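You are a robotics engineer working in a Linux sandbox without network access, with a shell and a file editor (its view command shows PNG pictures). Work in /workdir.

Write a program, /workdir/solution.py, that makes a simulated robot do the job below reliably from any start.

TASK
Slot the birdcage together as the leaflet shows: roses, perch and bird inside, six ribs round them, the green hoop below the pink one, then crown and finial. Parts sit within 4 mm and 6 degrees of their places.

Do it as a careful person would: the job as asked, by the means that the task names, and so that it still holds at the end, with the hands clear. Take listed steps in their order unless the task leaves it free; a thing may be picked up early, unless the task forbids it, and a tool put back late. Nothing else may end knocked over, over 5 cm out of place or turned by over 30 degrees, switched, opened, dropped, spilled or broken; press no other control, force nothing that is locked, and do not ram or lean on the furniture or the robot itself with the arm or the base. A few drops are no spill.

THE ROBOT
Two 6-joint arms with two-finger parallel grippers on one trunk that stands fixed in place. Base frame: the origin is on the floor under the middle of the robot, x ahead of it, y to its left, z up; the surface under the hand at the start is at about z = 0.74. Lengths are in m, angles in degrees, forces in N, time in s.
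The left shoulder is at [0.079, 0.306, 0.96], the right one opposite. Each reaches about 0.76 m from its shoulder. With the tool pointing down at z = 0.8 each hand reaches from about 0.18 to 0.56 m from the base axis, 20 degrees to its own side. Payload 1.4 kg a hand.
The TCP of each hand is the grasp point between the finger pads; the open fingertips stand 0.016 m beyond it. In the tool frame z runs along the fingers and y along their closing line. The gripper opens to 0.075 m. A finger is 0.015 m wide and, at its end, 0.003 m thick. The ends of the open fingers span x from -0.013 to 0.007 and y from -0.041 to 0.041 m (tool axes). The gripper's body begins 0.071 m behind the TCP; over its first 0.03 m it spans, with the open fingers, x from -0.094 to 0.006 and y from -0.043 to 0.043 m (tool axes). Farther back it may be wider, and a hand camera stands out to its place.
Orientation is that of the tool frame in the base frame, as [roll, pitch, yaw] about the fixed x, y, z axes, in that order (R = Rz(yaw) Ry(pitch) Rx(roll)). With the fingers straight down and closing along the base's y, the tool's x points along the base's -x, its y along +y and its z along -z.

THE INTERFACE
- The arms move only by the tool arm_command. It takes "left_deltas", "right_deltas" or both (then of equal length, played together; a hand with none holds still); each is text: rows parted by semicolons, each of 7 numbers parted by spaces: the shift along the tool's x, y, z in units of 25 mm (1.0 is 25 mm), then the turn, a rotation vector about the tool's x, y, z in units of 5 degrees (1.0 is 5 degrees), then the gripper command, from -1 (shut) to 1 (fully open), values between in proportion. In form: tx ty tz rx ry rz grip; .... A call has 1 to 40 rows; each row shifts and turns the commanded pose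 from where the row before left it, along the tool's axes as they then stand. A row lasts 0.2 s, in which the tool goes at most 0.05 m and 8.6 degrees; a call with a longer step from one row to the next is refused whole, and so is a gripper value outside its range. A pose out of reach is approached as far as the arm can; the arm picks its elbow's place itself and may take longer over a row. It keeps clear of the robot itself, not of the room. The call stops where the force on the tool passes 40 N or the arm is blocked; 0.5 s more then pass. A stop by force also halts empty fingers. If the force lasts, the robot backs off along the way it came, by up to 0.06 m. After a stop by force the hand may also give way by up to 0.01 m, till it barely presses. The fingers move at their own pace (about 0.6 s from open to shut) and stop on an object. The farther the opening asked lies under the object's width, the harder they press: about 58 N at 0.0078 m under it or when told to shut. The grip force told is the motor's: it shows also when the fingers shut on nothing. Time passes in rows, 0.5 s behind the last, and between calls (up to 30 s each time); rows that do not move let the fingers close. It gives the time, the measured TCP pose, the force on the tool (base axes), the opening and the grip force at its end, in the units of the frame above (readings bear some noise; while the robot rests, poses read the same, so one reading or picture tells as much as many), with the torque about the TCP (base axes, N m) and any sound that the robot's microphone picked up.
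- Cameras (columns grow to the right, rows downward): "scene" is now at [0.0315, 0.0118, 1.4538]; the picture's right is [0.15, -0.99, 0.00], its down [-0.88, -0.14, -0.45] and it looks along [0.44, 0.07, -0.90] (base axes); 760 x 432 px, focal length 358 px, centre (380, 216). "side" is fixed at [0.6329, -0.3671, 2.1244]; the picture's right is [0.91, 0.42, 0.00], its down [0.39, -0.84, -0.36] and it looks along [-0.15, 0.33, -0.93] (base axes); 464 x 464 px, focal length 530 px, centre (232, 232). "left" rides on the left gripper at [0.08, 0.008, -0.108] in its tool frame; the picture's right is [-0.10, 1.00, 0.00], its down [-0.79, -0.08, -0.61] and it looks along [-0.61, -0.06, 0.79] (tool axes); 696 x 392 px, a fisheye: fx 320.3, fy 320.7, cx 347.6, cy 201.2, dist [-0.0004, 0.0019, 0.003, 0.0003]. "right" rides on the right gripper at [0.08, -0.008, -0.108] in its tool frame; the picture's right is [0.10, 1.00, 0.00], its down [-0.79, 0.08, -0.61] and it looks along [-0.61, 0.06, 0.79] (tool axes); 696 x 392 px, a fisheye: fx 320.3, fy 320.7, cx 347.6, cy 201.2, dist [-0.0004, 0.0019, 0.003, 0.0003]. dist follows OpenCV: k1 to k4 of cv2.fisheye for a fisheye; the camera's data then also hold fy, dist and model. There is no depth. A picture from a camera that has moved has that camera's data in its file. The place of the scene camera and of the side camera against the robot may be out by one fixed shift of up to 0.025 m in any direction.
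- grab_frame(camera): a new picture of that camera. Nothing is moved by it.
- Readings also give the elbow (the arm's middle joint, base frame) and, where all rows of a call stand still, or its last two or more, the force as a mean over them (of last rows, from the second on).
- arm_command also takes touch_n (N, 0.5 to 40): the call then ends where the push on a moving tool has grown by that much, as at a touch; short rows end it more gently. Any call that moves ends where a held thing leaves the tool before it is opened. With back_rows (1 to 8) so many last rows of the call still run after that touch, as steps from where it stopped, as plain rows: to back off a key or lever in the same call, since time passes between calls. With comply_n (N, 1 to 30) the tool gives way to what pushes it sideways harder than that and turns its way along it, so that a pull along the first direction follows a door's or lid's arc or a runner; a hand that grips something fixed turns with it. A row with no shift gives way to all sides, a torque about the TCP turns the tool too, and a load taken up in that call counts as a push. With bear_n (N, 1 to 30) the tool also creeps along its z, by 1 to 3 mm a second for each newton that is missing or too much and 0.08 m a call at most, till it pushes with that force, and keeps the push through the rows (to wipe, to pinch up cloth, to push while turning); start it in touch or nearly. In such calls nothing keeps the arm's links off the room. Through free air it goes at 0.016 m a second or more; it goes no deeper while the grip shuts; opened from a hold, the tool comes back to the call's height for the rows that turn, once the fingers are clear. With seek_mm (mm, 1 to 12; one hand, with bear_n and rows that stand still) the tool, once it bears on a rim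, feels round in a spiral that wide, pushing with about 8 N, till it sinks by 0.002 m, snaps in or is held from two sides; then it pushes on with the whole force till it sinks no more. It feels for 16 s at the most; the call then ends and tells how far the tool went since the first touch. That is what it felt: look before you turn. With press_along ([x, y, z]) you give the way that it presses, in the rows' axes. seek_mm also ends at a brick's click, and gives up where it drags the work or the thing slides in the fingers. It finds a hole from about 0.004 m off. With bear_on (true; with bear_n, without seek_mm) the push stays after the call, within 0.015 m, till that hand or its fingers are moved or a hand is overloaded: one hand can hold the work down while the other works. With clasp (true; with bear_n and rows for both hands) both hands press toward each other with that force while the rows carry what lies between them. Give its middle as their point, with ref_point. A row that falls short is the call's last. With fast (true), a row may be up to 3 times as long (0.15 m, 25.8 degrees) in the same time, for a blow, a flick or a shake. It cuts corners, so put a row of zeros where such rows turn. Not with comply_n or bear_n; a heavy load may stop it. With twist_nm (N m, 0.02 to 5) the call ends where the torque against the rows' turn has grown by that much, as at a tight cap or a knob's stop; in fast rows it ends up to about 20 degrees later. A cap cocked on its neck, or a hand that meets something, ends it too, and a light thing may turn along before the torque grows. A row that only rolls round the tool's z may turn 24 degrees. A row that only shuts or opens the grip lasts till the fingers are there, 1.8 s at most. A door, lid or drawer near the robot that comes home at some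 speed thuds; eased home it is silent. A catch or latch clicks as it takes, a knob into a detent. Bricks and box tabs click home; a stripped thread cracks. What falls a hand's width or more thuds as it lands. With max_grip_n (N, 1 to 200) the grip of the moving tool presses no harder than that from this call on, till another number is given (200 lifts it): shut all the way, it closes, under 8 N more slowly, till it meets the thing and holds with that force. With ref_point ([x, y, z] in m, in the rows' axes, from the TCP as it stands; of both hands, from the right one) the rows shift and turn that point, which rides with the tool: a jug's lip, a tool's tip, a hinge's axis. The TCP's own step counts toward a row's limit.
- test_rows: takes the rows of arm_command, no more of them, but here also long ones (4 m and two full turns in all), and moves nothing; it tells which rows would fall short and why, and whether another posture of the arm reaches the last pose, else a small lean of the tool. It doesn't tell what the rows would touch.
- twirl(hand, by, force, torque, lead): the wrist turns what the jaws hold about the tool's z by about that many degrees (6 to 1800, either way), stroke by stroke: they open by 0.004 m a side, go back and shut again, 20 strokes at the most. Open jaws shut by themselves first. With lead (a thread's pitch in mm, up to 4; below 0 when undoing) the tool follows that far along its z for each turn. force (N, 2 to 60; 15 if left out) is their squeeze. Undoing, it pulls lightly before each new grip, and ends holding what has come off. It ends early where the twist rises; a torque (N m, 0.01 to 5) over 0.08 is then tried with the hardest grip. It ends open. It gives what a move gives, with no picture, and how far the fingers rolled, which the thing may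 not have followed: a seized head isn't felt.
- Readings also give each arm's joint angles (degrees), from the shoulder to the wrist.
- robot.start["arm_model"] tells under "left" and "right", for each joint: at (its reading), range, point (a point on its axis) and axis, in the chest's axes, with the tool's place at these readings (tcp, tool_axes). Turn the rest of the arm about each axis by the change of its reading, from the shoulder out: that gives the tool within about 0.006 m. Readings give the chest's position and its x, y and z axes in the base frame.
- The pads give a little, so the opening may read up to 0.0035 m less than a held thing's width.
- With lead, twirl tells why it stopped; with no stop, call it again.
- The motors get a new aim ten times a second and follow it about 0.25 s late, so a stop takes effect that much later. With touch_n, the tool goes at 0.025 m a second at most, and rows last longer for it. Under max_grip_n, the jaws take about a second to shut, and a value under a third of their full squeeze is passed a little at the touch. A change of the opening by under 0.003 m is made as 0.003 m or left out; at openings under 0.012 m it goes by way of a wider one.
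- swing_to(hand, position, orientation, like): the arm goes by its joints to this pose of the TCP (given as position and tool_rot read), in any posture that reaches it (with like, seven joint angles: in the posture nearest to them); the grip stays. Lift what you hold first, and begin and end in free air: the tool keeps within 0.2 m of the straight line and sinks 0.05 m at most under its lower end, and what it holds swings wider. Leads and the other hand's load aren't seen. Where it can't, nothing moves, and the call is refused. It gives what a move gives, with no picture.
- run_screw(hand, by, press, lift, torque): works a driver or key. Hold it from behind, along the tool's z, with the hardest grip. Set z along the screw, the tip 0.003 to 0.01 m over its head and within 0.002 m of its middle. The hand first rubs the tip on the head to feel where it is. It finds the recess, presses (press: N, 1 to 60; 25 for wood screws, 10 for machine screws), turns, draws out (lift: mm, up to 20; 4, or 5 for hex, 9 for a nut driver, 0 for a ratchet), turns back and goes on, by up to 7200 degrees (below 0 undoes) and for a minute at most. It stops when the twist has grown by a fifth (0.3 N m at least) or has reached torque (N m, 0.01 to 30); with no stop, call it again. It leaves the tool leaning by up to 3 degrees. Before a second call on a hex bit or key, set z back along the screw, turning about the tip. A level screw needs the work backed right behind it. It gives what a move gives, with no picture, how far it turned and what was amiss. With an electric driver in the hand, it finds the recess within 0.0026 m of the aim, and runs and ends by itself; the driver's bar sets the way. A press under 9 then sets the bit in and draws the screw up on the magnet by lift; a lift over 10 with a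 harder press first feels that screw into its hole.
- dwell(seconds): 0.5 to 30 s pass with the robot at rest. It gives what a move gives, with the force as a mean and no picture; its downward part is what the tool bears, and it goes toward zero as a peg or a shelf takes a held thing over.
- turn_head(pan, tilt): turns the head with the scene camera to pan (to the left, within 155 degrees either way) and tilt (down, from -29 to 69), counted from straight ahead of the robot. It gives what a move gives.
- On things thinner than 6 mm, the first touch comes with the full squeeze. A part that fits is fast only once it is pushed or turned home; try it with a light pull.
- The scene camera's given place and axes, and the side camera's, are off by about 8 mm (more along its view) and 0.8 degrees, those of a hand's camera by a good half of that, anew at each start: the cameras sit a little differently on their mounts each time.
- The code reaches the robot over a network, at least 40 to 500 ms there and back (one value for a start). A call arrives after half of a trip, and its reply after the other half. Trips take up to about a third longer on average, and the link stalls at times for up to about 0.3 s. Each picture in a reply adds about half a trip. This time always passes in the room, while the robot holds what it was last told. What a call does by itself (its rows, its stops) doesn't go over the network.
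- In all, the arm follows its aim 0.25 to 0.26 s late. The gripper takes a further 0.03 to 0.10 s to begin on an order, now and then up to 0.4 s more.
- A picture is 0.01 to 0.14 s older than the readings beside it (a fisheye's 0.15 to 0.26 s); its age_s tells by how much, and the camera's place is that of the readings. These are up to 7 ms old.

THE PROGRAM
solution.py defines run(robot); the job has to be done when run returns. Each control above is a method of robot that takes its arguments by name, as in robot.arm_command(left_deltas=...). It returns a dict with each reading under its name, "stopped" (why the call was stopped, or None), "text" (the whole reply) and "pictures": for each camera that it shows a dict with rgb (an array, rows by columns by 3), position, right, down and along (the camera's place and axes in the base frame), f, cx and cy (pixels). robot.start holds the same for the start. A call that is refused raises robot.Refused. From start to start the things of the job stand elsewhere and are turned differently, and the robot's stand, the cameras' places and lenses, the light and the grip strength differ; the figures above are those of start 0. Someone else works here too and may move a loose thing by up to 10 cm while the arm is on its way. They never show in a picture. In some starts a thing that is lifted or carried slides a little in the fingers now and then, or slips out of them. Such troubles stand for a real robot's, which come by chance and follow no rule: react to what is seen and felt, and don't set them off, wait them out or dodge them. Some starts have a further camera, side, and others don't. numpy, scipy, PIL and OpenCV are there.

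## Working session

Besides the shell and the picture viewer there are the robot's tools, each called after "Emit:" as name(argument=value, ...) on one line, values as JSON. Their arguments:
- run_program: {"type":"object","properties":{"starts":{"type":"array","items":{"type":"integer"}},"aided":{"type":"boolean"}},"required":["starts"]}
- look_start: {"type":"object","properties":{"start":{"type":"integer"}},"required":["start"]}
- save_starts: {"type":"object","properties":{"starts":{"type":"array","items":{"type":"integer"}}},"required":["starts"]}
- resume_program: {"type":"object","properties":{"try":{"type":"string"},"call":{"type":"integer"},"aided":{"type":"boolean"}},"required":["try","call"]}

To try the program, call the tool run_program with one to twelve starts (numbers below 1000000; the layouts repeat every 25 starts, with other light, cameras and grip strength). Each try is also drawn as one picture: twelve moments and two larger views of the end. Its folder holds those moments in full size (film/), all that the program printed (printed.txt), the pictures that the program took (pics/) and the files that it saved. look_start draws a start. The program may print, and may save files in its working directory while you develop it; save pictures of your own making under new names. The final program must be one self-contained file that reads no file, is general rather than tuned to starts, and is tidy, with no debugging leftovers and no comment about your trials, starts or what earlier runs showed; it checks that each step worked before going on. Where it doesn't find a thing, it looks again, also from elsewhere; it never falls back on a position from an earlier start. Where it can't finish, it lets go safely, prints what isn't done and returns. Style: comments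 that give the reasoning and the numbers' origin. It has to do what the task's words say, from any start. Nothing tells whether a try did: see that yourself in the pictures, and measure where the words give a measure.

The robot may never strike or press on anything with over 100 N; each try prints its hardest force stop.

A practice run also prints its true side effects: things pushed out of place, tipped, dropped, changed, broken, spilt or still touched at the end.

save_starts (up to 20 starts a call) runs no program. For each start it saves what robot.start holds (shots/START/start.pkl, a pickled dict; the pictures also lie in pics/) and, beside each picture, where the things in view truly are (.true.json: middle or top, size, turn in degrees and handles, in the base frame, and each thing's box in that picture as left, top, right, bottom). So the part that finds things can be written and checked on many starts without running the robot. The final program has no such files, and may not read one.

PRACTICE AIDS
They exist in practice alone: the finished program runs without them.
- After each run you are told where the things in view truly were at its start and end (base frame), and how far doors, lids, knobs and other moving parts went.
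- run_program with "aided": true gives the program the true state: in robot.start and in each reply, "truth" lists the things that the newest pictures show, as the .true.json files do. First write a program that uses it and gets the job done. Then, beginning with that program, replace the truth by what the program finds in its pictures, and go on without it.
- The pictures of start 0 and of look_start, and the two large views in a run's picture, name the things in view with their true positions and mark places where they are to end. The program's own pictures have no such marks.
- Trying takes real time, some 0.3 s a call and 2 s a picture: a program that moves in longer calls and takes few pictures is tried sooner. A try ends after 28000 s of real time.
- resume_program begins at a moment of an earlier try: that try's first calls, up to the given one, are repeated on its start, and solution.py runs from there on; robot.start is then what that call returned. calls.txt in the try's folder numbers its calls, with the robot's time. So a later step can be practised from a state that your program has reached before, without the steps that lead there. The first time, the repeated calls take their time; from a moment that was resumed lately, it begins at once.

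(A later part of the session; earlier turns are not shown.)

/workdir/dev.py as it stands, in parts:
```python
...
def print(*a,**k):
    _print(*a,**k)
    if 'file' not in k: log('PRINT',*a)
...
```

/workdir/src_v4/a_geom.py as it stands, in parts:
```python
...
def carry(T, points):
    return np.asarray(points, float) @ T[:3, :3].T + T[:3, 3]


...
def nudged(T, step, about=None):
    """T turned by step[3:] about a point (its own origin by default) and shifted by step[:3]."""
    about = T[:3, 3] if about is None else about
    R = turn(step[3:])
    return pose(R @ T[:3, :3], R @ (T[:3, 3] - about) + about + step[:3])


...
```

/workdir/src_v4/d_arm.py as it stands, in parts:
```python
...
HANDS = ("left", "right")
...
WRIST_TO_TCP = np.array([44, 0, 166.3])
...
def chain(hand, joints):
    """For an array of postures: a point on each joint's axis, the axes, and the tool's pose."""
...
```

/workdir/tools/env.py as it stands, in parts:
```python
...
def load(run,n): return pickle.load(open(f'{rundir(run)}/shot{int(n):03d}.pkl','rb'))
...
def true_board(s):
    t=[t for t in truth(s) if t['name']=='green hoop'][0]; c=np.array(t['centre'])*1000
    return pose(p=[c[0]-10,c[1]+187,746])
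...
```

```bash
cd /workdir && export OMP_NUM_THREADS=1 OPENBLAS_NUM_THREADS=1; cat > tools/t61.py <<'E'
# per-hand offsets reading - true, from the last state of each run; and how well simple predictors do at the camera ball
exec(open('/workdir/tools/env.py').read())
for d in sorted(sum((glob.glob('/workdir/runs/%03d_start*'%int(a)) for a in sys.argv[1:]),[])):
    st=pickle.load(open(sorted(glob.glob(d+'/state*.pkl'))[-1],'rb')); B=st['rig']['board']; s=int(d.split('start')[1]); out=[]
    for h in HANDS:
        e=st['error'][h]; S=np.array([x[4] for x in e['sights']]); q=np.array([x[0] for x in e['sights']]); T=chain(h,q)[2]
        cam=np.array([carry(t,[82,0,-110])-carry(nudged(t,x),[82,0,-110]) for t,x in zip(T,S)])
        wr=np.array([carry(t,-WRIST_TO_TCP)-carry(nudged(t,x),-WRIST_TO_TCP) for t,x in zip(T,S)])
        out.append('%s tcp %s sd %s cam %s sd %s wrist %s sd %s'%(h[0],*(f(a,0).round().astype(int) for a in (-S[:,:3],cam,wr) for f in (np.mean,np.std))))
    print(d[-11:],'board err',(B-true_board(s))[:3,3].round(),'\n  ',out[0],'\n  ',out[1])
E
python tools/t61.py 17 16
```

```text
016_start25 board err [-3. -1.  0.] 
   l tcp [ 4 -2 -4] sd [4 2 5] cam [ 4 -4 -1] sd [3 3 3] wrist [ 4 -9 -3] sd [2 2 4] 
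   r tcp [ 8 -1  1] sd [4 2 1] cam [ 9 -2 -1] sd [4 3 1] wrist [12 -4 -1] sd [2 2 1]
016_start28 board err [ 1. -8.  0.] 
   l tcp [ 0  5 -1] sd [2 1 1] cam [-3  1  1] sd [2 2 1] wrist [ 1  3 -1] sd [1 1 1] 
   r tcp [-3  5 -2] sd [4 3 3] cam [-4  3 -2] sd [5 6 2] wrist [-1  2 -1] sd [2 1 1]
016_start30 board err [-7.  0.  0.] 
   l tcp [8 2 2] sd [8 4 3] cam [10  6  0] sd [7 4 3] wrist [11  9  2] sd [7 3 1] 
   r tcp [ 4  5 -1] sd [7 4 2] cam [3 7 1] sd [6 5 3] wrist [3 9 0] sd [6 5 1]
016_start44 board err [ 12. -12.   0.] 
   l tcp [-13   9  10] sd [3 3 3] cam [-11  10   3] sd [3 3 1] wrist [-17  15   5] sd [2 3 1] 
   r tcp [-9 14 -2] sd [3 2 2] cam [-9 16  1] sd [3 2 1] wrist [-7 18  0] sd [3 2 1]
017_start27 board err [-8. -1.  0.] 
   l tcp [ 4 -7  8] sd [2 3 2] cam [ 5 -6  3] sd [2 3 1] wrist [-2 -2  4] sd [2 2 1] 
   r tcp [ 9 -1 -1] sd [3 2 2] cam [10 -3  0] sd [3 3 3] wrist [14 -7  0] sd [3 2 1]
017_start31 board err [4. 4. 0.] 
   l tcp [-14 -22  14] sd [4 8 5] cam [-16 -22   8] sd [3 8 6] wrist [-23 -14  10] sd [3 4 3] 
   r tcp [-5  0  6] sd [7 6 6] cam [-7  2  4] sd [5 6 6] wrist [-12  -2   5] sd [5 3 3]
017_start33 board err [6. 9. 0.] 
   l tcp [-2 -9 -2] sd [2 1 1] cam [-2 -9 -1] sd [1 1 1] wrist [ 2 -8 -2] sd [1 1 1] 
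   r tcp [-8 -5  6] sd [2 3 2] cam [-9 -5  1] sd [2 3 2] wrist [-12 -13   4] sd [1 1 1]
017_start41 board err [-5. -4.  0.] 
   l tcp [11  5 -2] sd [2 2 1] cam [12  5  0] sd [1 3 2] wrist [14  3 -1] sd [2 2 1] 
   r tcp [ 8  4 -2] sd [2 1 1] cam [9 5 0] sd [1 1 1] wrist [10  6 -1] sd [1 1 1]
017_start46 board err [ 1. 17.  0.] 
   l tcp [  7 -15   2] sd [3 2 5] cam [  6 -18   4] sd [2 2 4] wrist [  5 -21   0] sd [1 3 2] 
   r tcp [-3 -9  8] sd [3 4 6] cam [ -4 -12   4] sd [4 4 6] wrist [-11 -13   5] sd [1 2 3]
017_start47 board err [-1. -2.  0.] 
   l tcp [2 1 4] sd [1 1 1] cam [5 2 1] sd [1 1 2] wrist [7 6 2] sd [1 0 1] 
   r tcp [0 5 3] sd [1 3 1] cam [-1  5  1] sd [2 3 1] wrist [-1 -1  2] sd [2 1 1]
017_start49 board err [ 0. -1.  0.] 
   l tcp [ 3  4 -4] sd [2 1 3] cam [ 2  4 -2] sd [2 1 1] wrist [11  5 -3] sd [1 2 1] 
   r tcp [1 7 5] sd [2 3 2] cam [0 4 1] sd [3 3 1] wrist [-5  7  3] sd [1 1 1]
017_start53 board err [ 0. -1.  0.] 
   l tcp [ 2 -1 -1] sd [1 2 2] cam [ 0 -2  1] sd [2 2 1] wrist [ 3 -3  0] sd [2 2 1] 
   r tcp [-1  3  1] sd [1 2 2] cam [-3  5  0] sd [3 2 1] wrist [-1 -2  0] sd [2 2 1]
```

View /workdir/start0/pics/000_side.png

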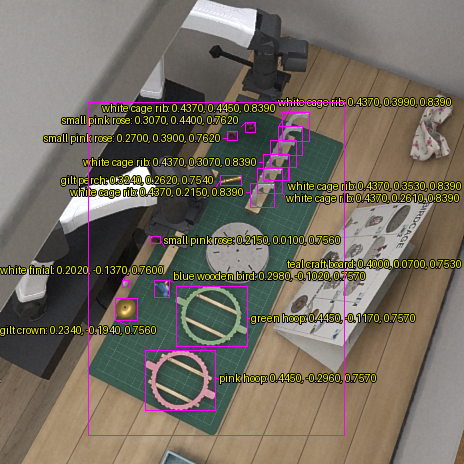

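```bash
cd /workdir && cat src/f_fit.py
```

```text
# ----------------------------------------------------------------------------------------------
# Fitting a shape's outline to the edges in one or more pictures
# ----------------------------------------------------------------------------------------------

def likeness(rgb, colour):
    """From 0 to 1: how well white-balanced colours go with an entry (or array of entries) of COLOURS."""
    log, entry = np.log(np.maximum(rgb, 0) + 0.04), COLOUR_TABLE[colour]
    light = np.log(np.maximum(rgb.mean(-1), 0) + 0.04)
    off = (((log[..., 0] - log[..., 1] - entry[..., 0]) / entry[..., 2]) ** 2
           + ((log[..., 2] - log[..., 1] - entry[..., 1]) / entry[..., 3]) ** 2
           + ((light - np.clip(light, entry[..., 4], entry[..., 5])) / 0.2) ** 2)
    return np.exp(-0.5 * np.maximum(off - 1, 0))


def behind_balls(eye, rays, distance, balls):
    offsets = np.reshape(balls[0], (-1, 3)) - eye
    along = rays @ offsets.T
    return ((np.sum(offsets ** 2, 1) - along ** 2 < np.square(balls[1])) & (along > balls[1])
            & (along < np.reshape(distance, (-1, 1)))).any(1)


def in_sight(eye, points, screens, balls, slack=1.0):
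    rays, distance = unit(points - eye), np.linalg.norm(points - eye, axis=1)
    free = ~behind_balls(eye, rays, distance, balls)
    for solid, T in screens:
        free[free] = solid.cast(T, eye, rays[free])[0] > distance[free] - slack
    return free


def unhidden(view, points, screens, slack=1.0):
    """Which points the camera sees past the arms and the given (solid, pose) pairs."""
    free = view.shows(view.pixels(points))
    free[free] = in_sight(view.T[:3, 3], points[free], screens, view.arms, slack)
    return free


def outline(solid, T, view, screens=(), pitch=2.0):
    """Visible outline points about pitch pixels apart: place, outward direction, colour inside, roughness."""
    eye = view.T[:3, 3]
    local_eye = (eye - T[:3, 3]) @ T[:3, :3]
    points, outward, colours = [], [], []
    for corners, middle, colour in zip(solid.corners, solid.middles, solid.colours):
        sight, offsets = unit(middle - local_eye), corners - local_eye
        right = unit(np.array([sight[1] - 0.3 * sight[2], 0.5 * sight[2] - sight[0], 0.3 * sight[0] - 0.5 * sight[1]]))
        flat = offsets @ np.array([right, np.cross(sight, right)]).T / np.maximum(offsets @ sight, 1)[:, None] * view.f[0]
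        loop = cv2.convexHull(flat.astype(np.float32), returnPoints=False)[:, 0]
        loop = np.r_[loop, loop[0]]
        way = np.r_[0, np.cumsum(np.linalg.norm(np.diff(flat[loop], axis=0), axis=1) + 1e-9)]
        stops = np.arange(min(pitch, way[-1]) / 2, way[-1], pitch)
        k = np.searchsorted(way, stops) - 1
        edges = corners[loop[k + 1]] - corners[loop[k]]
        found = corners[loop[k]] + edges * ((stops - way[k]) / (way[k + 1] - way[k]))[:, None]
        points.append(found)
        outward.append(np.cross(edges, found - local_eye))
        colours.append(np.full(len(found), colour))
    local, colours = np.vstack(points), np.concatenate(colours)
    points, outward = carry(T, local), unit(np.vstack(outward)) @ T[:3, :3].T
    distance = np.linalg.norm(points - eye, axis=1)
    pixel = (distance / view.f[0])[:, None] * outward
    keep = solid.cast(T, eye, unit(points + 1.0 * pixel - eye))[1] != colours
    reach, inside = solid.cast(T, eye, unit(points[keep] - 1.0 * pixel[keep] - eye))
    keep[keep] = (inside == colours[keep]) & (reach > distance[keep] - 0.6 * solid.radius - 3)
    for side in (-2, 2):
        keep[keep] = unhidden(view, points[keep] + side * pixel[keep], screens)
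    return points[keep], outward[keep], colours[keep], solid.rough(local[keep])


GRID_LINE = -1      # in place of a colour: a thin light line on the mat rather than an edge


def edge_strength(line, colours):
    """Along rows of colours half a pixel apart: a signal that peaks at edges, and each place's worth as one."""
    inside, outside = (line[:, :-8] + line[:, 1:-7]) / 2, (line[:, 8:] + line[:, 7:-1]) / 2
    change, tint = line[:, 6:-2] + line[:, 5:-3] - line[:, 3:-5] - line[:, 2:-6], unit(inside + outside + 0.05)
    size = np.sqrt(np.sum(change ** 2, -1) + 3 * np.sum(np.cross(change, tint) ** 2, -1))
    # Thin lines and shadows leave the tint alike on both sides, so tint counts more than brightness.
    jump = outside - inside
    contrast = np.sqrt(np.sum(jump ** 2, -1) + 12 * np.sum(np.cross(jump, tint) ** 2, -1))
    contrast /= np.linalg.norm(inside + outside, axis=-1) / 2 + 0.15
    weight = (contrast ** 2 / (contrast ** 2 + 0.2 ** 2) * (0.15 + 0.85 * likeness(inside, colours[:, None]))
              * (1 - 0.5 * likeness(outside, colours[:, None])))
    return size, weight


def line_strength(line):
    light = np.log(line.sum(-1) + 0.1)
    ridge = (light[:, 3:-5] + light[:, 4:-4] + light[:, 5:-3]) / 3 - (light[:, :-8] + light[:, 8:]) / 2
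    sides = np.minimum(*(likeness(side, COLOUR_NAMES.index("mat")) for side in (line[:, :-8], line[:, 8:])))
    return ridge, sides * np.maximum(ridge, 0) ** 2 / (ridge ** 2 + 0.035 ** 2)


def edge_candidates(view, pixels, normals, colours, reach):
    """The four likeliest edges on each search line: offsets (px) and weights from 0 to 1."""
    step = 0.5
    offsets = np.arange(-reach - 3, reach + 3.01, step)
    spots, along = pixels[:, None] + offsets[:, None] * normals[:, None], normals[:, None, ::-1] * [1, -1]
    if colours[0] == GRID_LINE:
        size, weight = line_strength(sum(sample(view.balanced, spots + k * along) for k in (-2.4, -0.8, 0.8, 2.4)) / 4)
    else:
        size, weight = edge_strength(sum(sample(view.balanced, spots + k * along) for k in (-0.5, 0.5)) / 2, colours)
    before, here, after = size[:, :-2], size[:, 1:-1], size[:, 2:]
    weight = weight[:, 1:-1] * ((here > before) & (here >= after))
    places = offsets[5:-5] + step * np.clip((before - after) / np.minimum(2 * (before + after - 2 * here), -1e-9), -1, 1)
    best = np.argsort(-weight, 1)[:, :4]
    return np.take_along_axis(places, best, 1), np.take_along_axis(weight, best, 1)


Fit = collections.namedtuple("Fit", "T covariance support count weakest")


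def fit_edges(outlines, guess, covariance, rounds=4, tries=1500):
    """The pose near guess whose outlines lie best on edges. outlines(T) gives (view, outline) pairs.

    covariance is the guess's, for a step about its origin. support is the share of all points that found their edge,
    weakest the least such share of any one outline that has points enough to tell."""
    dice, prior = np.random.default_rng(1), np.linalg.inv(covariance)
    T, spread = guess, covariance
    for round_ in range(rounds):
        J, places, weights, blur = [], [], [], []
        for view, (points, outward, colours, rough) in outlines(T):
            if len(points):
                pixels = view.pixels(points)
                normals = view.pixels(points + 0.1 * outward) - pixels
                scale = np.linalg.norm(normals, axis=1) * 10
                J.append(np.c_[outward, np.radians(np.cross(points - T[:3, 3], outward))] * scale[:, None])
                reach = int(np.clip(2.5 * np.sqrt(np.sum(J[-1] @ spread * J[-1], 1).max()) + 3, 4, 40))
                found = edge_candidates(view, pixels, unit(normals), colours, reach)
                places.append(found[0]), weights.append(found[1]), blur.append(rough * scale)
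        if sum(map(len, J)) < 12:
            return Fit(guess, covariance, 0.0, 0, 0.0)
        ends = np.cumsum([len(rows) for rows in J])[:-1]
        J, places, weights, blur = np.vstack(J), np.vstack(places), np.vstack(weights), np.concatenate(blur)
        home, x = step_between(T, guess), np.zeros(6)
        # Neighbouring points err together: about ten of them count as one measurement.
        worth = 0.1
        if round_ < rounds - 2:
            some = slice(None, None, len(J) // 150 + 1)
            cloud = spread
            for width in (2.5, 1.8, 1.3):
                steps = np.vstack([x, x + dice.standard_normal((tries, 6)) @ np.linalg.cholesky(cloud).T])
                miss = ((steps @ J[some].T)[..., None] - places[some]).astype(np.float32)
                score = (weights[some] * np.exp(-0.5 * miss ** 2 / (width ** 2 + blur[some, None] ** 2))).max(2).mean(1)
                score = 3 * worth * len(J) * score - 0.5 * np.sum((steps - home) @ prior * (steps - home), 1)
                top = steps[np.argsort(-score)[:25]]
                x, cloud = top[0], (top - top[0]).T @ (top - top[0]) / len(top) + 0.003 * spread
        for width in (1.5, 1.5, 1.0, 1.0, 0.8, 0.8):
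            variance = (width ** 2 + blur ** 2)[:, None]
            miss = places - (J @ x)[:, None]
            match = weights * np.exp(-0.5 * miss ** 2 / variance)
            share = worth * match / (match.sum(1, keepdims=True) + 0.12) / (0.4 ** 2 + blur[:, None] ** 2)
            H = (J.T * share.sum(1)) @ J + prior
            x = x + np.linalg.solve(H, J.T @ (share * miss).sum(1) + prior @ (home - x))
        T, spread = nudged(T, x), 0.12 * spread + 4 * np.linalg.inv(H)
    support = np.minimum(1.6 * (weights * np.exp(-0.5 * miss ** 2 / (1.2 ** 2 + blur[:, None] ** 2))).max(1), 1)
    weakest = min([support.mean()] + [some.mean() for some in np.split(support, ends) if len(some) >= 25])
    return Fit(T, np.linalg.inv(H), support.mean(), len(J), weakest)


def fit_solid(solid, guess, covariance, views, screens=(), **options):
    """Each view brings its own fingers as screens; further screens are whatever else may stand in the way."""
    pitch = 2.0 if solid.radius < 50 else 3.5
    return fit_edges(lambda T: [(v, outline(solid, T, v, [*v.screens, *screens], pitch)) for v in views],
                     guess, covariance, **options)


def line_marks(a, b, colour):
    """Points 1 mm apart on a sharp edge or a grid line, as rows of place, tangent, outward direction and colour."""
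    a, b = np.array(a, float), np.array(b, float)
    count = int(np.linalg.norm(b - a))
    return np.c_[a + (np.arange(count)[:, None] + 0.5) / count * (b - a),
                 np.tile(np.r_[unit(b - a), np.cross(unit(b - a), Z), colour], (count, 1))]


def box_marks(sides, z, colour, angle=0):
    corners = carry(pose(turn(Z * angle)), [(sides[i], sides[j], z) for i, j in ((0, 2), (1, 2), (1, 3), (0, 3), (0, 2))])
    return np.vstack([line_marks(a, b, COLOUR_NAMES.index(colour)) for a, b in zip(corners, corners[1:])])


def circle_marks(centre, radius, colour):
    out = heading(np.arange(0, 360, 57.3 / radius))
    return np.c_[centre + radius * out, np.cross(Z, out), out, np.full(len(out), COLOUR_NAMES.index(colour))]


EDGE_MARKS = np.vstack([box_marks(MAT, 0, "mat"), box_marks(RACK, RACK_TOP, "wood"), box_marks(STRIP, STRIP_TOP, "wood")])
GRID_MARKS = np.vstack([line_marks((x, GRID[2], 0), (x, GRID[3], 0), GRID_LINE) for x in range(GRID[0], GRID[1] + 1, CELL)]
                       + [line_marks((GRID[0], y, 0), (GRID[1], y, 0), GRID_LINE) for y in range(GRID[2], GRID[3] + 1, CELL)])
FLOOR_MARKS = np.vstack([circle_marks(Z * FLOOR_TOP, FLOOR_RADIUS, "white"), circle_marks(Z * FLOOR_TOP, 3.55, "hole")]
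                        + [circle_marks(heading(angle) * ROSE_RADIUS + Z * FLOOR_TOP, 2.6, "hole") for angle in ROSE_ANGLES]
                        + [box_marks((SLOT_RADIUS - 8.1, SLOT_RADIUS + 8.1, -2, 2), FLOOR_TOP, "hole", angle)
                           for angle in SLOT_ANGLES])
LOCATED = 0.58          # a true fit of the board has a support of 0.65 to 0.95, one that is a cell off about 0.5


def marks_outline(marks, T, view, screens):
    """Those of the marks, carried by T, that a picture shows, in the form of an outline."""
    points, colours = carry(T, marks[:, :3]), marks[:, 9].astype(int)
    tangents, outward = marks[:, 3:6] @ T[:3, :3].T, marks[:, 6:9] @ T[:3, :3].T
    eye, pixels = view.T[:3, 3], view.pixels(points)
    across = unit(np.cross(tangents, points - eye))
    squeeze, scale = np.sum(across * outward, 1), view.f[0] / np.linalg.norm(points - eye, axis=1)
    # Thinned out evenly in the picture; the floor's holes count most, as they are what the parts go into.
    sorts = [colours == GRID_LINE, colours == COLOUR_NAMES.index("hole")]
    pitch, width, rough = (np.select(sorts, values, rest) for values, rest in (([9, 1.5], 5), ([2.9, 1.8], 10), ([0, 0.1], 0.6)))
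    way = np.cumsum(np.minimum(np.linalg.norm(view.pixels(points + tangents) - pixels, axis=1) / pitch, 1))
    keep = (np.diff(np.floor(way), prepend=0) > 0) & view.shows(pixels, 6) & (np.abs(squeeze) * scale * width > 1)
    keep[keep] = unhidden(view, points[keep] + 0.3 * Z, [*view.screens, *screens], 3)
    return points[keep], (across * np.sign(squeeze)[:, None])[keep], colours[keep], rough[keep]


def fit_move(outlines, guess, covariance, rounds, tries=1500):
    """The move that brings (view, outline) pairs, all as one, onto edges. covariance is for steps about the origin."""
    return fit_edges(lambda T: [(view, (carry(T, points), outward @ T[:3, :3].T, *rest))
                                for view, (points, outward, *rest) in outlines], guess, covariance, rounds, tries)


def locate_camera(view, covariance, screens, floor=None):
    """Fits the board, with the cage's floor if its pose is given, into a picture taken from about view.T.

    Returns a Fit of the camera's pose."""
    lines, *edges = [(view, marks_outline(marks, T, view, screens))
                     for marks, T in ((GRID_MARKS, np.eye(4)), (EDGE_MARKS, np.eye(4)), (FLOOR_MARKS, floor)) if T is not None]
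    # The edges say which cell of the grid it is; the grid then gives the fine fit.
    eye, T = view.T[:3, 3], np.eye(4)
    covariance = spread_at(covariance, -eye)
    if np.trace(covariance[:3, :3]) > 3 * 3.0 ** 2:
        coarse = fit_move(edges, T, covariance, 4)
        T, covariance = coarse.T, np.linalg.inv(np.linalg.inv(12 * coarse.covariance) + np.linalg.inv(covariance))
    fit = fit_move([*edges, lines], T, covariance, 3, 600)
    return fit._replace(T=inverse(fit.T) @ view.T, covariance=spread_at(fit.covariance, eye))


# Where the hand cameras are meant to sit, as the start's data give it. Each is really some mm off.
MOUNT = {"left": pose(turn([-28.47, -31.37, 91.74]), [79.9, 7.7, -107.6]),
         "right": pose(turn([-30.55, -27.71, 81.08]), [79.9, -7.7, -107.6])}


def find_mount(hand, views):
    """The camera's true place on the gripper, from the outline of the open fingers in its own pictures."""
    def finger_edges(view, T):
        z, low = np.arange(15, -48, -1.0), np.arange(15, -20, -0.7)
        thick, back = np.interp(-z, -FINGER[:, 0], FINGER[:, 2]), np.interp(low, [-20, -10, 0, 8, 16],
                                                                            [-31.8, -25.6, -19.2, -12.6, -5.4])
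        points, outward = [], []
        for side in (-1, 1):
            for curve, out in ((np.c_[0 * z + FINGER_FRONT, side * (view.opening / 2 + thick), z], side * Y),
                               (np.c_[back, 0 * low + side * view.opening / 2, low], -side * Y)):
                curve = carry(T, curve)
                across = unit(np.cross(np.gradient(curve, axis=0), curve - view.T[:3, 3]))
                points.append(curve), outward.append(across * np.sign(across @ out)[:, None])
        points = np.vstack(points)
        return points, np.vstack(outward), np.full(len(points), COLOUR_NAMES.index("dark")), np.zeros(len(points))

    views = [copy.copy(view) for view in views]
    for view in views:
        view.T = MOUNT[hand]
    fit = fit_edges(lambda T: [(v, finger_edges(v, T)) for v in views], np.eye(4),
                    spread_at(spread_of(4.5, 0.3), -MOUNT[hand][:3, 3]), 5)
    return inverse(fit.T) @ MOUNT[hand], fit.support
```

```bash
cd /workdir && cat src/j_find.py; sed -n '/def hoop/,/^def /p' src/e_shapes.py; grep -n "class Solid" -A32 src/e_shapes.py
```

```text
# ----------------------------------------------------------------------------------------------
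# Finding loose parts: patches of a part's colour, then every way that it can lie, then its outline
# ----------------------------------------------------------------------------------------------

MAIN_COLOUR = {"rose": "rose", "perch": "gold", "bird": "blue", "rib": "white", "green hoop": "green",
               "pink hoop": "pink", "crown": "gold", "finial": "white"}

# The turns in which each shape comes to rest on a level top. The bird's round body lets it roll a long way over.
RESTS = {"rose": [Y * 0, Y * 61, Y * 145], "perch": [Y * 91, Y * 180], "finial": [Y * 0, Y * 90], "crown": [Y * 0],
         "bird": [X * side * roll for side in (-1, 1) for roll in (76, 90, 105, 120, 135)] + [Y * -46, Y * -160],
         "rib": [X * -90, X * 90], "green hoop": [Y * 0], "pink hoop": [Y * 0]}
PEG_DEPTH = {"rose": 8, "perch": 10, "bird": 8, "finial": 8}

Sighting = collections.namedtuple("Sighting", "score T covariance")
CONVINCING = 0.62       # a part in plain view scores 0.7 to 0.9, a patch that only has its colour under 0.6


def evidence(view, pixels, colours, known, depth=0.0):
    """For each colour, from 0 to 1: how far these pixels show it rather than what is known to be there.

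    Where something known stands nearer than depth, or an arm is in the way, nothing can be told: 0.4."""
    eye, rays, rgb = view.T[:3, 3], view.rays(pixels), sample(view.balanced, pixels)
    ground = view.on_level(pixels, 0)
    expected = np.where(in_box(ground, MAT), COLOUR_NAMES.index("mat"), COLOUR_NAMES.index("wood"))
    nearest = np.full(len(rays), np.inf)
    for solid, T in [*known, *view.screens]:
        distance, colour = solid.cast(T, eye, rays)
        expected, nearest = np.where(distance < nearest, colour, expected), np.minimum(distance, nearest)
    blind = (nearest < depth) | ~view.shows(pixels) | behind_balls(eye, rays, np.inf, view.arms)
    usual = likeness(rgb, expected)
    return [np.where(blind, 0.4, (likeness(rgb, c) + 0.04) / (likeness(rgb, c) + usual + 0.16)) for c in colours]


def patches(view, kind, known):
    """The middles of the patches on the table that have a part's colour and about its size, largest first."""
    solid, colour = SOLIDS[kind], COLOUR_NAMES.index(MAIN_COLOUR[kind])
    v, u = np.nonzero(likeness(cv2.GaussianBlur(view.balanced, (0, 0), 0.8), colour) > 0.4)
    ground = view.on_level(np.c_[u, v], 10)
    keep = in_box(ground, (TABLE_FRONT - 30, LEAFLET_FRONT, -650, 650))
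    keep[keep] = evidence(view, np.c_[u, v][keep], [colour], known)[0] > 0.6
    mask = np.zeros((view.height, view.width), np.uint8)
    mask[v[keep], u[keep]] = 1
    mask = cv2.morphologyEx(cv2.morphologyEx(mask, cv2.MORPH_OPEN, np.ones((2, 2))), cv2.MORPH_CLOSE, np.ones((5, 5)))
    _, _, stats, middles = cv2.connectedComponentsWithStats(mask)
    mm = np.linalg.norm(view.on_level(middles[1:], 10) - view.T[:3, 3], axis=1) / view.f[0]
    share = stats[1:, 4] * mm ** 2 / (len(solid.skin()) * 2.5 ** 2 / 5)       # a shape shows about a fifth of its skin
    fits = (share > 0.15) & (share < 6) & (mm < 2.6) & (stats[1:, 4] > 12)
    return middles[1:][fits][np.argsort(-share[fits])]


def rest_poses(kind, view, pixel):
    """Every way in which a part can lie with its middle seen at this pixel, and whether the ground there is level."""
    solid, eye, ray = SOLIDS[kind], view.T[:3, 3], view.rays(pixel)
    large, level = solid.radius > 50, 0.0
    for _ in range(2):
        spot = view.on_level(pixel, level + (3 if large else 12))
        around = support_under(spot + solid.radius * np.outer([0.3, 0.6, 0.9], heading(np.arange(0, 360, 10))).reshape(-1, 3))
        level = np.percentile(around, 96 if large else 50)
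    poses = []
    for rest in RESTS[kind]:
        standing = kind in ROUND and rest[1] % 180 == 0
        height = -((solid.all_corners - solid.middle) @ turn(rest)[2]).min()
        middle = eye + ray * (level + height - eye[2]) / ray[2]
        for yaw in range(0, 1 if standing else 180 if "hoop" in kind else 360, 6 if large else 15):
            R = turn(Z * yaw) @ turn(rest)
            poses.append(pose(R, middle - R @ solid.middle))
    return np.array(poses), np.ptp(around) == 0


def in_holes(kind, view, pixel):
    """The poses of a part that stands with its peg in one of the strip's holes and is seen at this pixel."""
    holes = [hole for hole in STRIP_HOLES if kind in PEG_DEPTH
             and np.linalg.norm(view.on_level(pixel, STRIP_TOP + SOLIDS[kind].middle[2]) - hole - SOLIDS[kind].middle) < 14]
    return [pose(turn(Z * yaw), hole) for hole in holes for yaw in range(0, 1 if kind in ROUND else 360, 15)]


class Cutout:
    """The evidence round one pixel on a coarse raster, against which a part's filled outline is scored."""

    def __init__(self, view, kind, pixel, known):
        self.view, self.solid, self.pixel = view, SOLIDS[kind], pixel
        distance = np.linalg.norm(view.on_level(pixel, 10) - view.T[:3, 3])
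        cell = 2.0 if self.solid.radius > 50 else 1.2                          # mm
        self.step, self.half = cell * view.f[0] / distance, int(1.3 * self.solid.radius / cell) + 5
        self.slack, self.weight = int(0.6 * self.solid.radius / cell), 1 / distance
        grid = np.mgrid[-self.half - self.slack:self.half + self.slack + 1, -self.half - self.slack:self.half + self.slack + 1]
        self.main = COLOUR_NAMES.index(MAIN_COLOUR[kind])
        self.colours = sorted(set(self.solid.colours))
        maps = evidence(view, pixel + self.step * grid[::-1].reshape(2, -1).T, self.colours, known, distance - 25)
        self.maps = {c: m.reshape(grid[0].shape).astype(np.float32) for c, m in zip(self.colours, maps)}

    def score(self, T, slide=True):
        """How well the part at T covers the evidence, 0 to 1, and T slid along the ground to where it does so best."""
        solid, size = self.solid, 2 * self.half + 1
        spots = (self.view.pixels(carry(T, solid.all_corners)) - self.pixel) / self.step + self.half
        pieces = np.split(np.int32(spots * 8), np.cumsum([len(c) for c in solid.corners])[:-1])
        label = np.zeros((size, size), np.uint8)
        for k in np.argsort(-np.linalg.norm(carry(T, solid.middles) - self.view.T[:3, 3], axis=1)):
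            cv2.fillConvexPoly(label, cv2.convexHull(pieces[k]), int(solid.colours[k]) + 1, shift=3)
        rim = (cv2.dilate(label, np.ones((7, 7), np.uint8)) > 0) & (label == 0)
        i = j = self.slack
        if slide:
            stencil = np.float32(label == self.main + 1) - 0.5 * np.float32(rim)
            j, i = cv2.minMaxLoc(cv2.matchTemplate(self.maps[self.main], stencil, cv2.TM_CCORR))[3]
        maps = {c: m[i:i + size, j:j + size] for c, m in self.maps.items()}
        # The small pieces of another colour tell which way a part points, so they count double.
        weights = {c: (label == c + 1) * (1 if c == self.main else 2) for c in self.colours}
        score = (sum(np.sum(weights[c] * maps[c]) for c in self.colours)
                 / (sum(map(np.sum, weights.values())) + np.sum(np.maximum(maps[self.main][rim] - 0.3, 0)) + 1))
        height = carry(T, solid.middle)[2]
        there = self.view.on_level(self.pixel + self.step * np.array([[j - self.slack, i - self.slack], [0, 0]]), height)
        return score, shifted(T, there[0] - there[1])


def about_middle(solid, T, mm, degrees):
    """A covariance given about a part's middle, told about its origin."""
    return spread_at(spread_of(mm, degrees), -T[:3, :3] @ solid.middle)


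def seen_by(views, point):
    return [view for view in views if unhidden(view, point[None], view.screens, 25)[0]]


def sight_at(views, kind, pixel, known, hunches=()):
    """The likeliest pose of a part at a pixel of the first view, judged in all. hunches: poses it is thought to have."""
    solid, view = SOLIDS[kind], views[0]
    cutout, (poses, level) = Cutout(view, kind, pixel, known), rest_poses(kind, view, pixel)
    trials = [(*cutout.score(T), 0.5 if level else 3.0) for T in poses]
    trials += [(*cutout.score(T, False), 0.3) for T in in_holes(kind, view, pixel)]
    trials = [t for t in sorted(trials, key=lambda t: -t[0])[:24] if t[0] > 0.3]
    if not trials and not hunches:
        return Sighting(0.0, None, None)
    middle = carry(hunches[0] if hunches else trials[0][1], solid.middle)
    others = [Cutout(v, kind, v.pixels(middle), known) for v in seen_by(views[1:], middle)[:2]]

    def joint(score, T):
        return np.average([score] + [c.score(T, False)[0] for c in others], weights=[c.weight for c in (cutout, *others)])

    chosen = []
    for _, T, give in sorted(trials, key=lambda t: -joint(*t[:2])):
        if len(chosen) < 4 and all(difference(kind, T, U)[1] > 25 or g != give for U, g in chosen):
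            chosen.append((T, give))
    found = []
    for T, give in [*chosen, *((T, 1.0) for T in hunches)]:
        tip = 8 if kind == "bird" or give > 1 else 2.5
        fit = fit_solid(solid, T, about_middle(solid, T, [3, 3, give], [tip, tip, 8]),
                        [c.view for c in (cutout, *others)], known, tries=500)
        found.append(Sighting((fit.support + joint(cutout.score(fit.T, False)[0], fit.T)) / 2, fit.T, fit.covariance))
    return max(found, key=lambda s: s.score)


def sightings(views, kind, known, wanted):
    """Up to so many parts of a kind that the views show and that aren't among the known things."""
    spots = [(np.linalg.norm(view.on_level(pixel, 10) - view.T[:3, 3]), k, pixel)
             for k, view in enumerate(views) for pixel in patches(view, kind, known)[:6]]
    found = []
    for _, k, pixel in sorted(spots, key=lambda s: s[0]):
        middles = [carry(s.T, SOLIDS[kind].middle) for s in found]
        if any(np.linalg.norm(views[k].on_level(pixel, m[2]) - m) < SOLIDS[kind].radius for m in middles):
            continue
        sighting = sight_at([views[k], *views[:k], *views[k + 1:]], kind, pixel, known)
        if sighting.score > CONVINCING and all(difference(kind, sighting.T, s.T)[0] > 15 for s in found):
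            found.append(sighting)
        if sum(s.score > CONVINCING + 0.15 for s in found) >= wanted:
            break
    return sorted(found, key=lambda s: -s.score)[:wanted]


def difference(kind, A, B):
    """How many mm and degrees lie between two poses of a part, not counting turns that leave it the same."""
    middle = SOLIDS[kind].middle
    apart = np.linalg.norm(carry(A, middle) - carry(B, middle))
    if kind in ROUND:
        return apart, angle_between(A[:3, 2], B[:3, 2])
    return apart, min(np.linalg.norm(step_between(A, B @ twin)[3:]) for twin in twins(kind))
26:class Solid:
27-    """pieces: (corner points, colour). rough(points) tells by how many mm the real outline may stray."""
28-
29-    def __init__(self, pieces, rough=None):
30-        hulls = [ConvexHull(corners) for corners, _ in pieces]
31-        self.corners = [h.points[h.vertices] for h in hulls]
32-        self.planes = [np.unique(h.equations.round(5), axis=0) for h in hulls]
33-        self.colours = np.array([COLOUR_NAMES.index(colour) for _, colour in pieces])
34-        self.middles = np.array([(c.min(0) + c.max(0)) / 2 for c in self.corners])
35-        self.radii = np.array([np.linalg.norm(c - m, axis=1).max() for c, m in zip(self.corners, self.middles)])
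36-        self.all_corners = np.vstack(self.corners)
37-        self.middle = (self.all_corners.min(0) + self.all_corners.max(0)) / 2
38-        self.radius = np.linalg.norm(self.all_corners - self.middle, axis=1).max()
39-        self.rough = rough or (lambda points: np.zeros(len(points)))
40-        self._triangles = np.vstack([h.points[h.simplices] for h in hulls])
41-        self._skins = {}
42-
43-    def skin(self, spacing=2.5):
44-        """Points on the surface, about one to a cube of that size."""
45-        if spacing not in self._skins:
46-            sides = self._triangles[:, 1:] - self._triangles[:, :1]
47-            area = np.linalg.norm(np.cross(sides[:, 0], sides[:, 1]), axis=1) / 2
48-            dice = np.random.default_rng(0)
49-            which = dice.choice(len(area), int(6 * area.sum() / spacing ** 2), p=area / area.sum())
50-            points = np.einsum("nk,nkj->nj", dice.dirichlet((1, 1, 1), len(which)), self._triangles[which])
51-            self._skins[spacing] = points[np.unique(np.round(points / spacing), axis=0, return_index=True)[1]]
52-        return self._skins[spacing]
53-
54-    def cast(self, T, eye, rays):
55-        """How far each ray goes till it meets the solid at pose T, and the colour that it meets (-1: none)."""
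56-        eye, rays = (eye - T[:3, 3]) @ T[:3, :3], rays @ T[:3, :3]
57-        distance, colour = np.full(len(rays), np.inf), np.full(len(rays), -1)
58-        if not np.any(np.sum((self.middle - eye) ** 2) - (rays @ (self.middle - eye)) ** 2 < self.radius ** 2):
```

```bash
cd /workdir && sed -n 60,173p src/e_shapes.py; grep -nE "FILL 1[0-4]|PRINT|CAGE|insert|verify|refit green|search|pick " runs/017_start31/log.txt | tail -62 | cut -c1-170
```

```text
        offsets = self.middles - eye
        along = rays @ offsets.T
        near = (np.sum(offsets ** 2, 1) - along ** 2 < self.radii ** 2) & (along > -self.radii)
        for k in np.nonzero(near.any(0))[0]:
            those, planes = np.nonzero(near[:, k])[0], self.planes[k]
            slope = rays[those] @ planes[:, :3].T
            at = -(planes[:, :3] @ eye + planes[:, 3]) / np.where(slope == 0, 1e-12, slope)
            enters, leaves = np.where(slope < 0, at, 0).max(1), np.where(slope >= 0, at, np.inf).min(1)
            hit = (enters < leaves) & (enters < distance[those])
            distance[those[hit]], colour[those[hit]] = enters[hit], self.colours[k]
        return distance, colour


def lathe(profile, sides=20):
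    """Corners of a body of revolution; profile is (z, radius) pairs. The polygon has the circle's mean radius."""
    ring = heading(np.arange(sides) * 360 / sides) * (1 + (np.pi / sides) ** 2 / 3)
    return np.vstack([ring * r + Z * z for z, r in profile])


def block(x, y, z):
    return np.array(list(itertools.product(x, y, z)), float)


def egg(centre, radii, pitch=0.0):
    ball = lathe([(np.sin(a), np.cos(a)) for a in np.radians(np.arange(-80, 81, 20))], 16) * 1.01
    return ball * radii @ turn(-Y * pitch).T + centre


def peg(radius, length, colour="wood"):
    return lathe([(-length, 0.5 * radius), (0.25 * radius - length, 0.85 * radius),
                  (0.6 * radius - length, radius), (0.5, radius)], 12), colour


def make_rose():
    return Solid([peg(2.25, 8, "stem"), (lathe([(0, 6.1), (2, 6.1), (5, 4.8), (7, 4.8)]), "stem"),
                  (lathe([(7, 5.5), (9.5, 8.8), (13, 11.6), (16.5, 13.2), (20, 10.5), (24, 5.5)]), "rose")],
                 rough=lambda p: np.interp(p[:, 2], [6, 13], [0, 1.5]))


def make_perch():
    return Solid([peg(3.5, 10), (lathe([(0, 9), (3.5, 9), (6.5, 6)]), "gold"),
                  (lathe([(6, 6), (18, 6.8), (37, 5.8)]), "gold"), (lathe([(37, 5.8), (42, 8), (51, 8)]), "gold")])


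def make_bird():
    tail = np.vstack([block([-13], [-4.5, 4.5], [11, 13.5]), block([-26], [-6, 6], [17, 19.5])])
    beak = lathe([(0, 2.2), (6.5, 0.3)], 8) @ turn(Y * 90).T + [19.5, 0, 26]
    return Solid([peg(2.5, 8), (lathe([(0, 6), (5, 5)]), "gold"), (egg([1, 0, 14], [17, 10, 11], 20), "blue"),
                  (egg([13.5, 0, 26.7], [7.2, 7.2, 7.2]), "blue"), (beak, "orange"), (tail, "blue"),
                  (egg([-2, 8.8, 15], [13, 2.2, 6], 10), "blue"), (egg([-2, -8.8, 15], [13, 2.2, 6], 10), "blue")])


def make_finial():
    return Solid([peg(2.5, 8), (lathe([(0, 6.5), (2, 6.5), (5, 3.5)]), "white"),
                  (lathe([(5, 3.5), (8, 6), (12, 7.7), (15, 8), (19, 7.4), (24, 5.2), (28, 2.5)]), "white"),
                  (lathe([(28, 2.5), (29.5, 3.6), (32, 0.6)], 12), "white")])


def make_crown():
    return Solid([(lathe([(0, 27.5), (11, 27.5), (15, 25), (18.5, 18), (20.5, 9), (21, 3)], 36), "gold")])


# A rib, as rungs from its outer to its inner edge: (distance from the cage's axis, height over the floor).
RIB_RUNGS = np.array([
    [66, -18, 50, -18], [66, 0, 50, 0], [72, 0, 44.2, 0], [72, 2.5, 44.2, 2.5], [72, 7, 52.7, 7], [72, 25, 54.7, 25],
    [72, 35, 55, 35], [66, 35, 55, 35], [66, 42, 55.2, 42], [66, 70, 52.7, 70], [66, 87, 51.3, 87],
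    [60, 87, 51.3, 87], [60, 105, 50.7, 105], [57.7, 119, 48.7, 117], [51.5, 131, 43.7, 127],
    [42, 142, 33.7, 137], [30.7, 149.5, 21.7, 143], [30.7, 155, 11, 144.5], [20.2, 155, 11, 155],
    [20.2, 161, 11, 161], [17.7, 164.7, 11, 165]])
RIB_THICKNESS = 4


def make_rib():
    """The origin is the middle of the tab at the shoulder; x points out of the cage."""
    pieces = []
    for low, high in zip(RIB_RUNGS, RIB_RUNGS[1:]):
        if (low[1::2] != high[1::2]).any():
            quad = np.r_[low, high].reshape(4, 2)
            pieces.append(([(r - SLOT_RADIUS, side * RIB_THICKNESS / 2, z) for r, z in quad for side in (-1, 1)], "white"))
    return Solid(pieces)


def make_hoop(inner, colour):
    """A flat ring 6 mm thick with a scalloped rim and two tabs along x."""
    pieces = [([heading(a + b) * r + Z * z for b in (-5, 5) for r in (inner + 0.15, inner + 10.5) for z in (0, 6)], colour)
              for a in range(0, 360, 10)]
    pieces += [(block([side * (inner + 8), side * (inner + 35)], [-7, 7], [0, 6]), colour) for side in (-1, 1)]
    return Solid(pieces, rough=lambda p: 1.0 * (np.abs(np.hypot(p[:, 0], p[:, 1]) - inner - 10.5) < 2))


GREEN_INNER, PINK_INNER = 66.5, 60.5
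SOLIDS = {"rose": make_rose(), "perch": make_perch(), "bird": make_bird(), "rib": make_rib(),
          "green hoop": make_hoop(GREEN_INNER, "green"), "pink hoop": make_hoop(PINK_INNER, "pink"),
          "crown": make_crown(), "finial": make_finial()}

WOODWORK = Solid([(block(box[:2], box[2:], [0, top]), "wood") for box, top in BATTENS])
FLOOR = Solid([(lathe([(0, FLOOR_RADIUS), (FLOOR_TOP, FLOOR_RADIUS)], 48), "white"),
               (lathe([(0, FLOOR_RADIUS + 4), (5, FLOOR_RADIUS + 4)], 48), "white")])

# A finger in the tool's frame, from its tip back: z, x of its back edge, thickness. Its front edge is at x = 6.
FINGER = np.array([[16, -5.4, 2.4], [8, -12.6, 3.85], [0, -19.2, 5.3], [-10, -26, 7], [-20, -37, 10.9],
                   [-33, -54, 16.3], [-48, -95, 22.6], [-66, -95, 28]])
FINGER_FRONT, WIDEST = 6, 75


@functools.lru_cache(64)
def gripper_solid(opening):
    pieces = [(block([-90, 5], [-48, 48], [-88, -62]), "dark"),
              (lathe([(-200, 29), (-88, 29)], 10) - X * 44, "dark")]
    for side in (-1, 1):
        for rows in (FINGER[:4], FINGER[3:6], FINGER[5:]):
            pieces.append(([(x, side * (opening / 2 + y), z) for z, back, thick in rows
                            for x in (FINGER_FRONT, back) for y in (0, thick)], "dark"))
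    return Solid(pieces)
152:  622   pick perch at [-176.2 -322.7    9.1] tilt 91.0 yaw -168.8 axis 11: r w16 @[-4, 0, 47] 21/-169/r4 open 34 c2.4
164:  669   insert r w16 @[-5, 0, 46] 68/46/r-9 open 34 c1.3
187:  796    =verify perch off [1.3 0.3]
190:  798   pick bird at [-229.  -110.8    4.5] tilt 82.0 yaw 153.1 axis 66: l w2 @[-24, 5, 18] 7/-165/r1 open 20 c3.4
220:  986   insert r w22 @[-4, 0, 15] 1/-165/r0 open 40 c3.0
247: 1088    =verify bird off [0.2 0.8]
262: 1108   pick rib at [-14.2 375.2  20.1] tilt 0.2 yaw 179.8: l w4 @[1, 0, 45] 60/0/r-9 open 22.0 c1.6
289: 1275   insert r w4 @[-34, 0, 144] 30/30/r-5 open 22 c1.0
303: 1386 PRINT Trying again, as the rib meets something over its place
307: 1389   insert r w4 @[-36, 0, 154] 29/29/r-5 open 22 c3.0
331: 1496    =verify rib off [0.4 0.3]
347: 1517   pick rib at [-13.9 329.3  20.2] tilt 0.2 yaw -179.9: l w4 @[-32, 0, 151] 15/1/r-3 open 22.0 c3.0
383: 1849   insert r w14 @[1, -3, 72] 74/60/r-10 open 32 c1.7
407: 1985    =verify rib off [1.  1.1]
410: 1986   pick rib at [-13.8 145.   20.3] tilt 0.3 yaw -179.6: r w4 @[1, 0, 45] 60/0/r-9 open 22.0 c1.1
424: 2048   insert r w4 @[2, 1, 45] 58/89/r-8 open 22 c1.0
450: 2220    =verify rib off [0.5 0.7]
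453: 2221   pick rib at [-14.1 191.   20.3] tilt 0.2 yaw -179.4: r w4 @[1, 0, 45] 60/1/r-9 open 22.0 c1.1
466: 2282   insert r w4 @[0, 1, 45] 59/28/r-9 open 22 c1.1
491: 2432    =verify rib off [1.4 0.9]
494: 2433   pick rib at [-13.9 236.9  20.1] tilt 0.2 yaw -179.3: l w4 @[1, 0, 70] 45/1/r-7 open 22.0 c1.1
504: 2467   insert l w4 @[0, 0, 70] 45/-30/r-7 open 22 c1.1
534: 2661    =verify rib off [0.8 0.8]
535: 2661 FILL 10 rib t=672
537: 2661   pick rib at [-14.2 283.1  20.2] tilt 0.3 yaw -179.7: l w4 @[1, 0, 70] 45/1/r-7 open 22.0 c1.0
548: 2710   insert l w4 @[0, 0, 67] 45/-89/r-7 open 22 c1.2
572: 2888    =verify rib off [0.3 0.5]
573: 2888 FILL 11 green hoop t=710
575: 2889   pick green hoop at [  10.7 -187.1    9.1] tilt 0.7 yaw -0.2: l w14 @[-96, 0, 4] 51/0/r-8 open 32 c2.9
586: 2947   insert l w14 @[-95, 0, 4] 51/-1/r-8 open 32 c1.2
643: 3297 PRINT Trying again, as the green hoop doesn't go into its place
647: 3300   insert l w14 @[-96, 0, 5] 48/-1/r-7 open 32 c3.2
686: 3659 PRINT Trying again, as the green hoop doesn't go into its place
690: 3662   insert l w14 @[-96, 0, 5] 48/-1/r-7 open 32 c5.2
729: 3861 PRINT Trying again, as the green hoop doesn't go into its place
733: 3865   insert l w14 @[-95, 0, 5] 48/-1/r-7 open 32 c7.2
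771: 4112 PRINT Trying again, as the green hoop doesn't go into its place
804: 4188   pick green hoop at [ 76.6 135.4  11.3] tilt 8.5 yaw 0.6: l w14 @[-94, 0, 9] 1/6/r0 open 32 c2.5
834: 4347   insert r w14 @[96, 0, 3] 70/0/r-9 open 32 c3.7
871: 4597    =refit green hoop sup 0.88 n 326 off  [ 1.   0.2 59.9] tilt 0.0 yaw -179.7
872: 4597    =verify green hoop off [1.  0.3]
873: 4597 FILL 12 pink hoop t=1064
875: 4597   pick pink hoop at [  11.  -366.4    8.8] tilt 0.8 yaw 0.2: r w14 @[-89, 0, 5] 31/0/r-5 open 32 c2.4
888: 4677   insert r w15 @[-90, 0, 5] 31/0/r-5 open 33 c1.1
890: 4701 PRINT Trying again, as the right hand was stopped on its way: stopped in row 11 (right hand): the held thing left the tool; the commanded pose is now the measur
892: 4703   search pink hoop
898: 4737    =search lost []
917: 4781    =refit green hoop sup 0.77 n 440 off [ 0.9 -1.1  0.2] 0.50
919: 4782   pick pink hoop at [  58.7 -182.6    5.7] tilt 3.7 yaw 178.7: r w14 @[-89, 0, 5] 31/-2/r-5 open 32 c2.1
930: 4821   insert r w15 @[88, 0, 4] 35/-1/r-6 open 33 c3.0
933: 4843 PRINT Trying again, as the right hand was stopped on its way: stopped in row 6 (right hand): the held thing left the tool; the commanded pose is now the measure
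935: 4844   search pink hoop
940: 4862    =search lost []
959: 4899    =refit green hoop sup 0.75 n 445 off [ 0.8 -1.1  0.4] 0.90
961: 4900   pick pink hoop at [ -16.8 -183.8    8.2] tilt 4.1 yaw -1.3: r w14 @[-86, 0, 9] 1/136/r0 open 32 c2.6
989: 5033   insert l w15 @[91, -1, 3] 60/-1/r-9 open 33 c1.2
1017: 5164    =verify pink hoop off [0.7 0.3]
1018: 5164 FILL 13 crown t=1256
1020: 5164   pick crown at [-218.  -242.8    0. ] tilt 0.0 yaw 0.0: r w55 @[0, 0, 10] 30/180/r5 open 73 c3.0
1032: 5221   insert r w55 @[1, 0, 12] 31/-27/r5 open 73 c3.4
1067: 5497    =verify crown off [0.7 1.3]
1070: 5527 PRINT Not in place: finial
```

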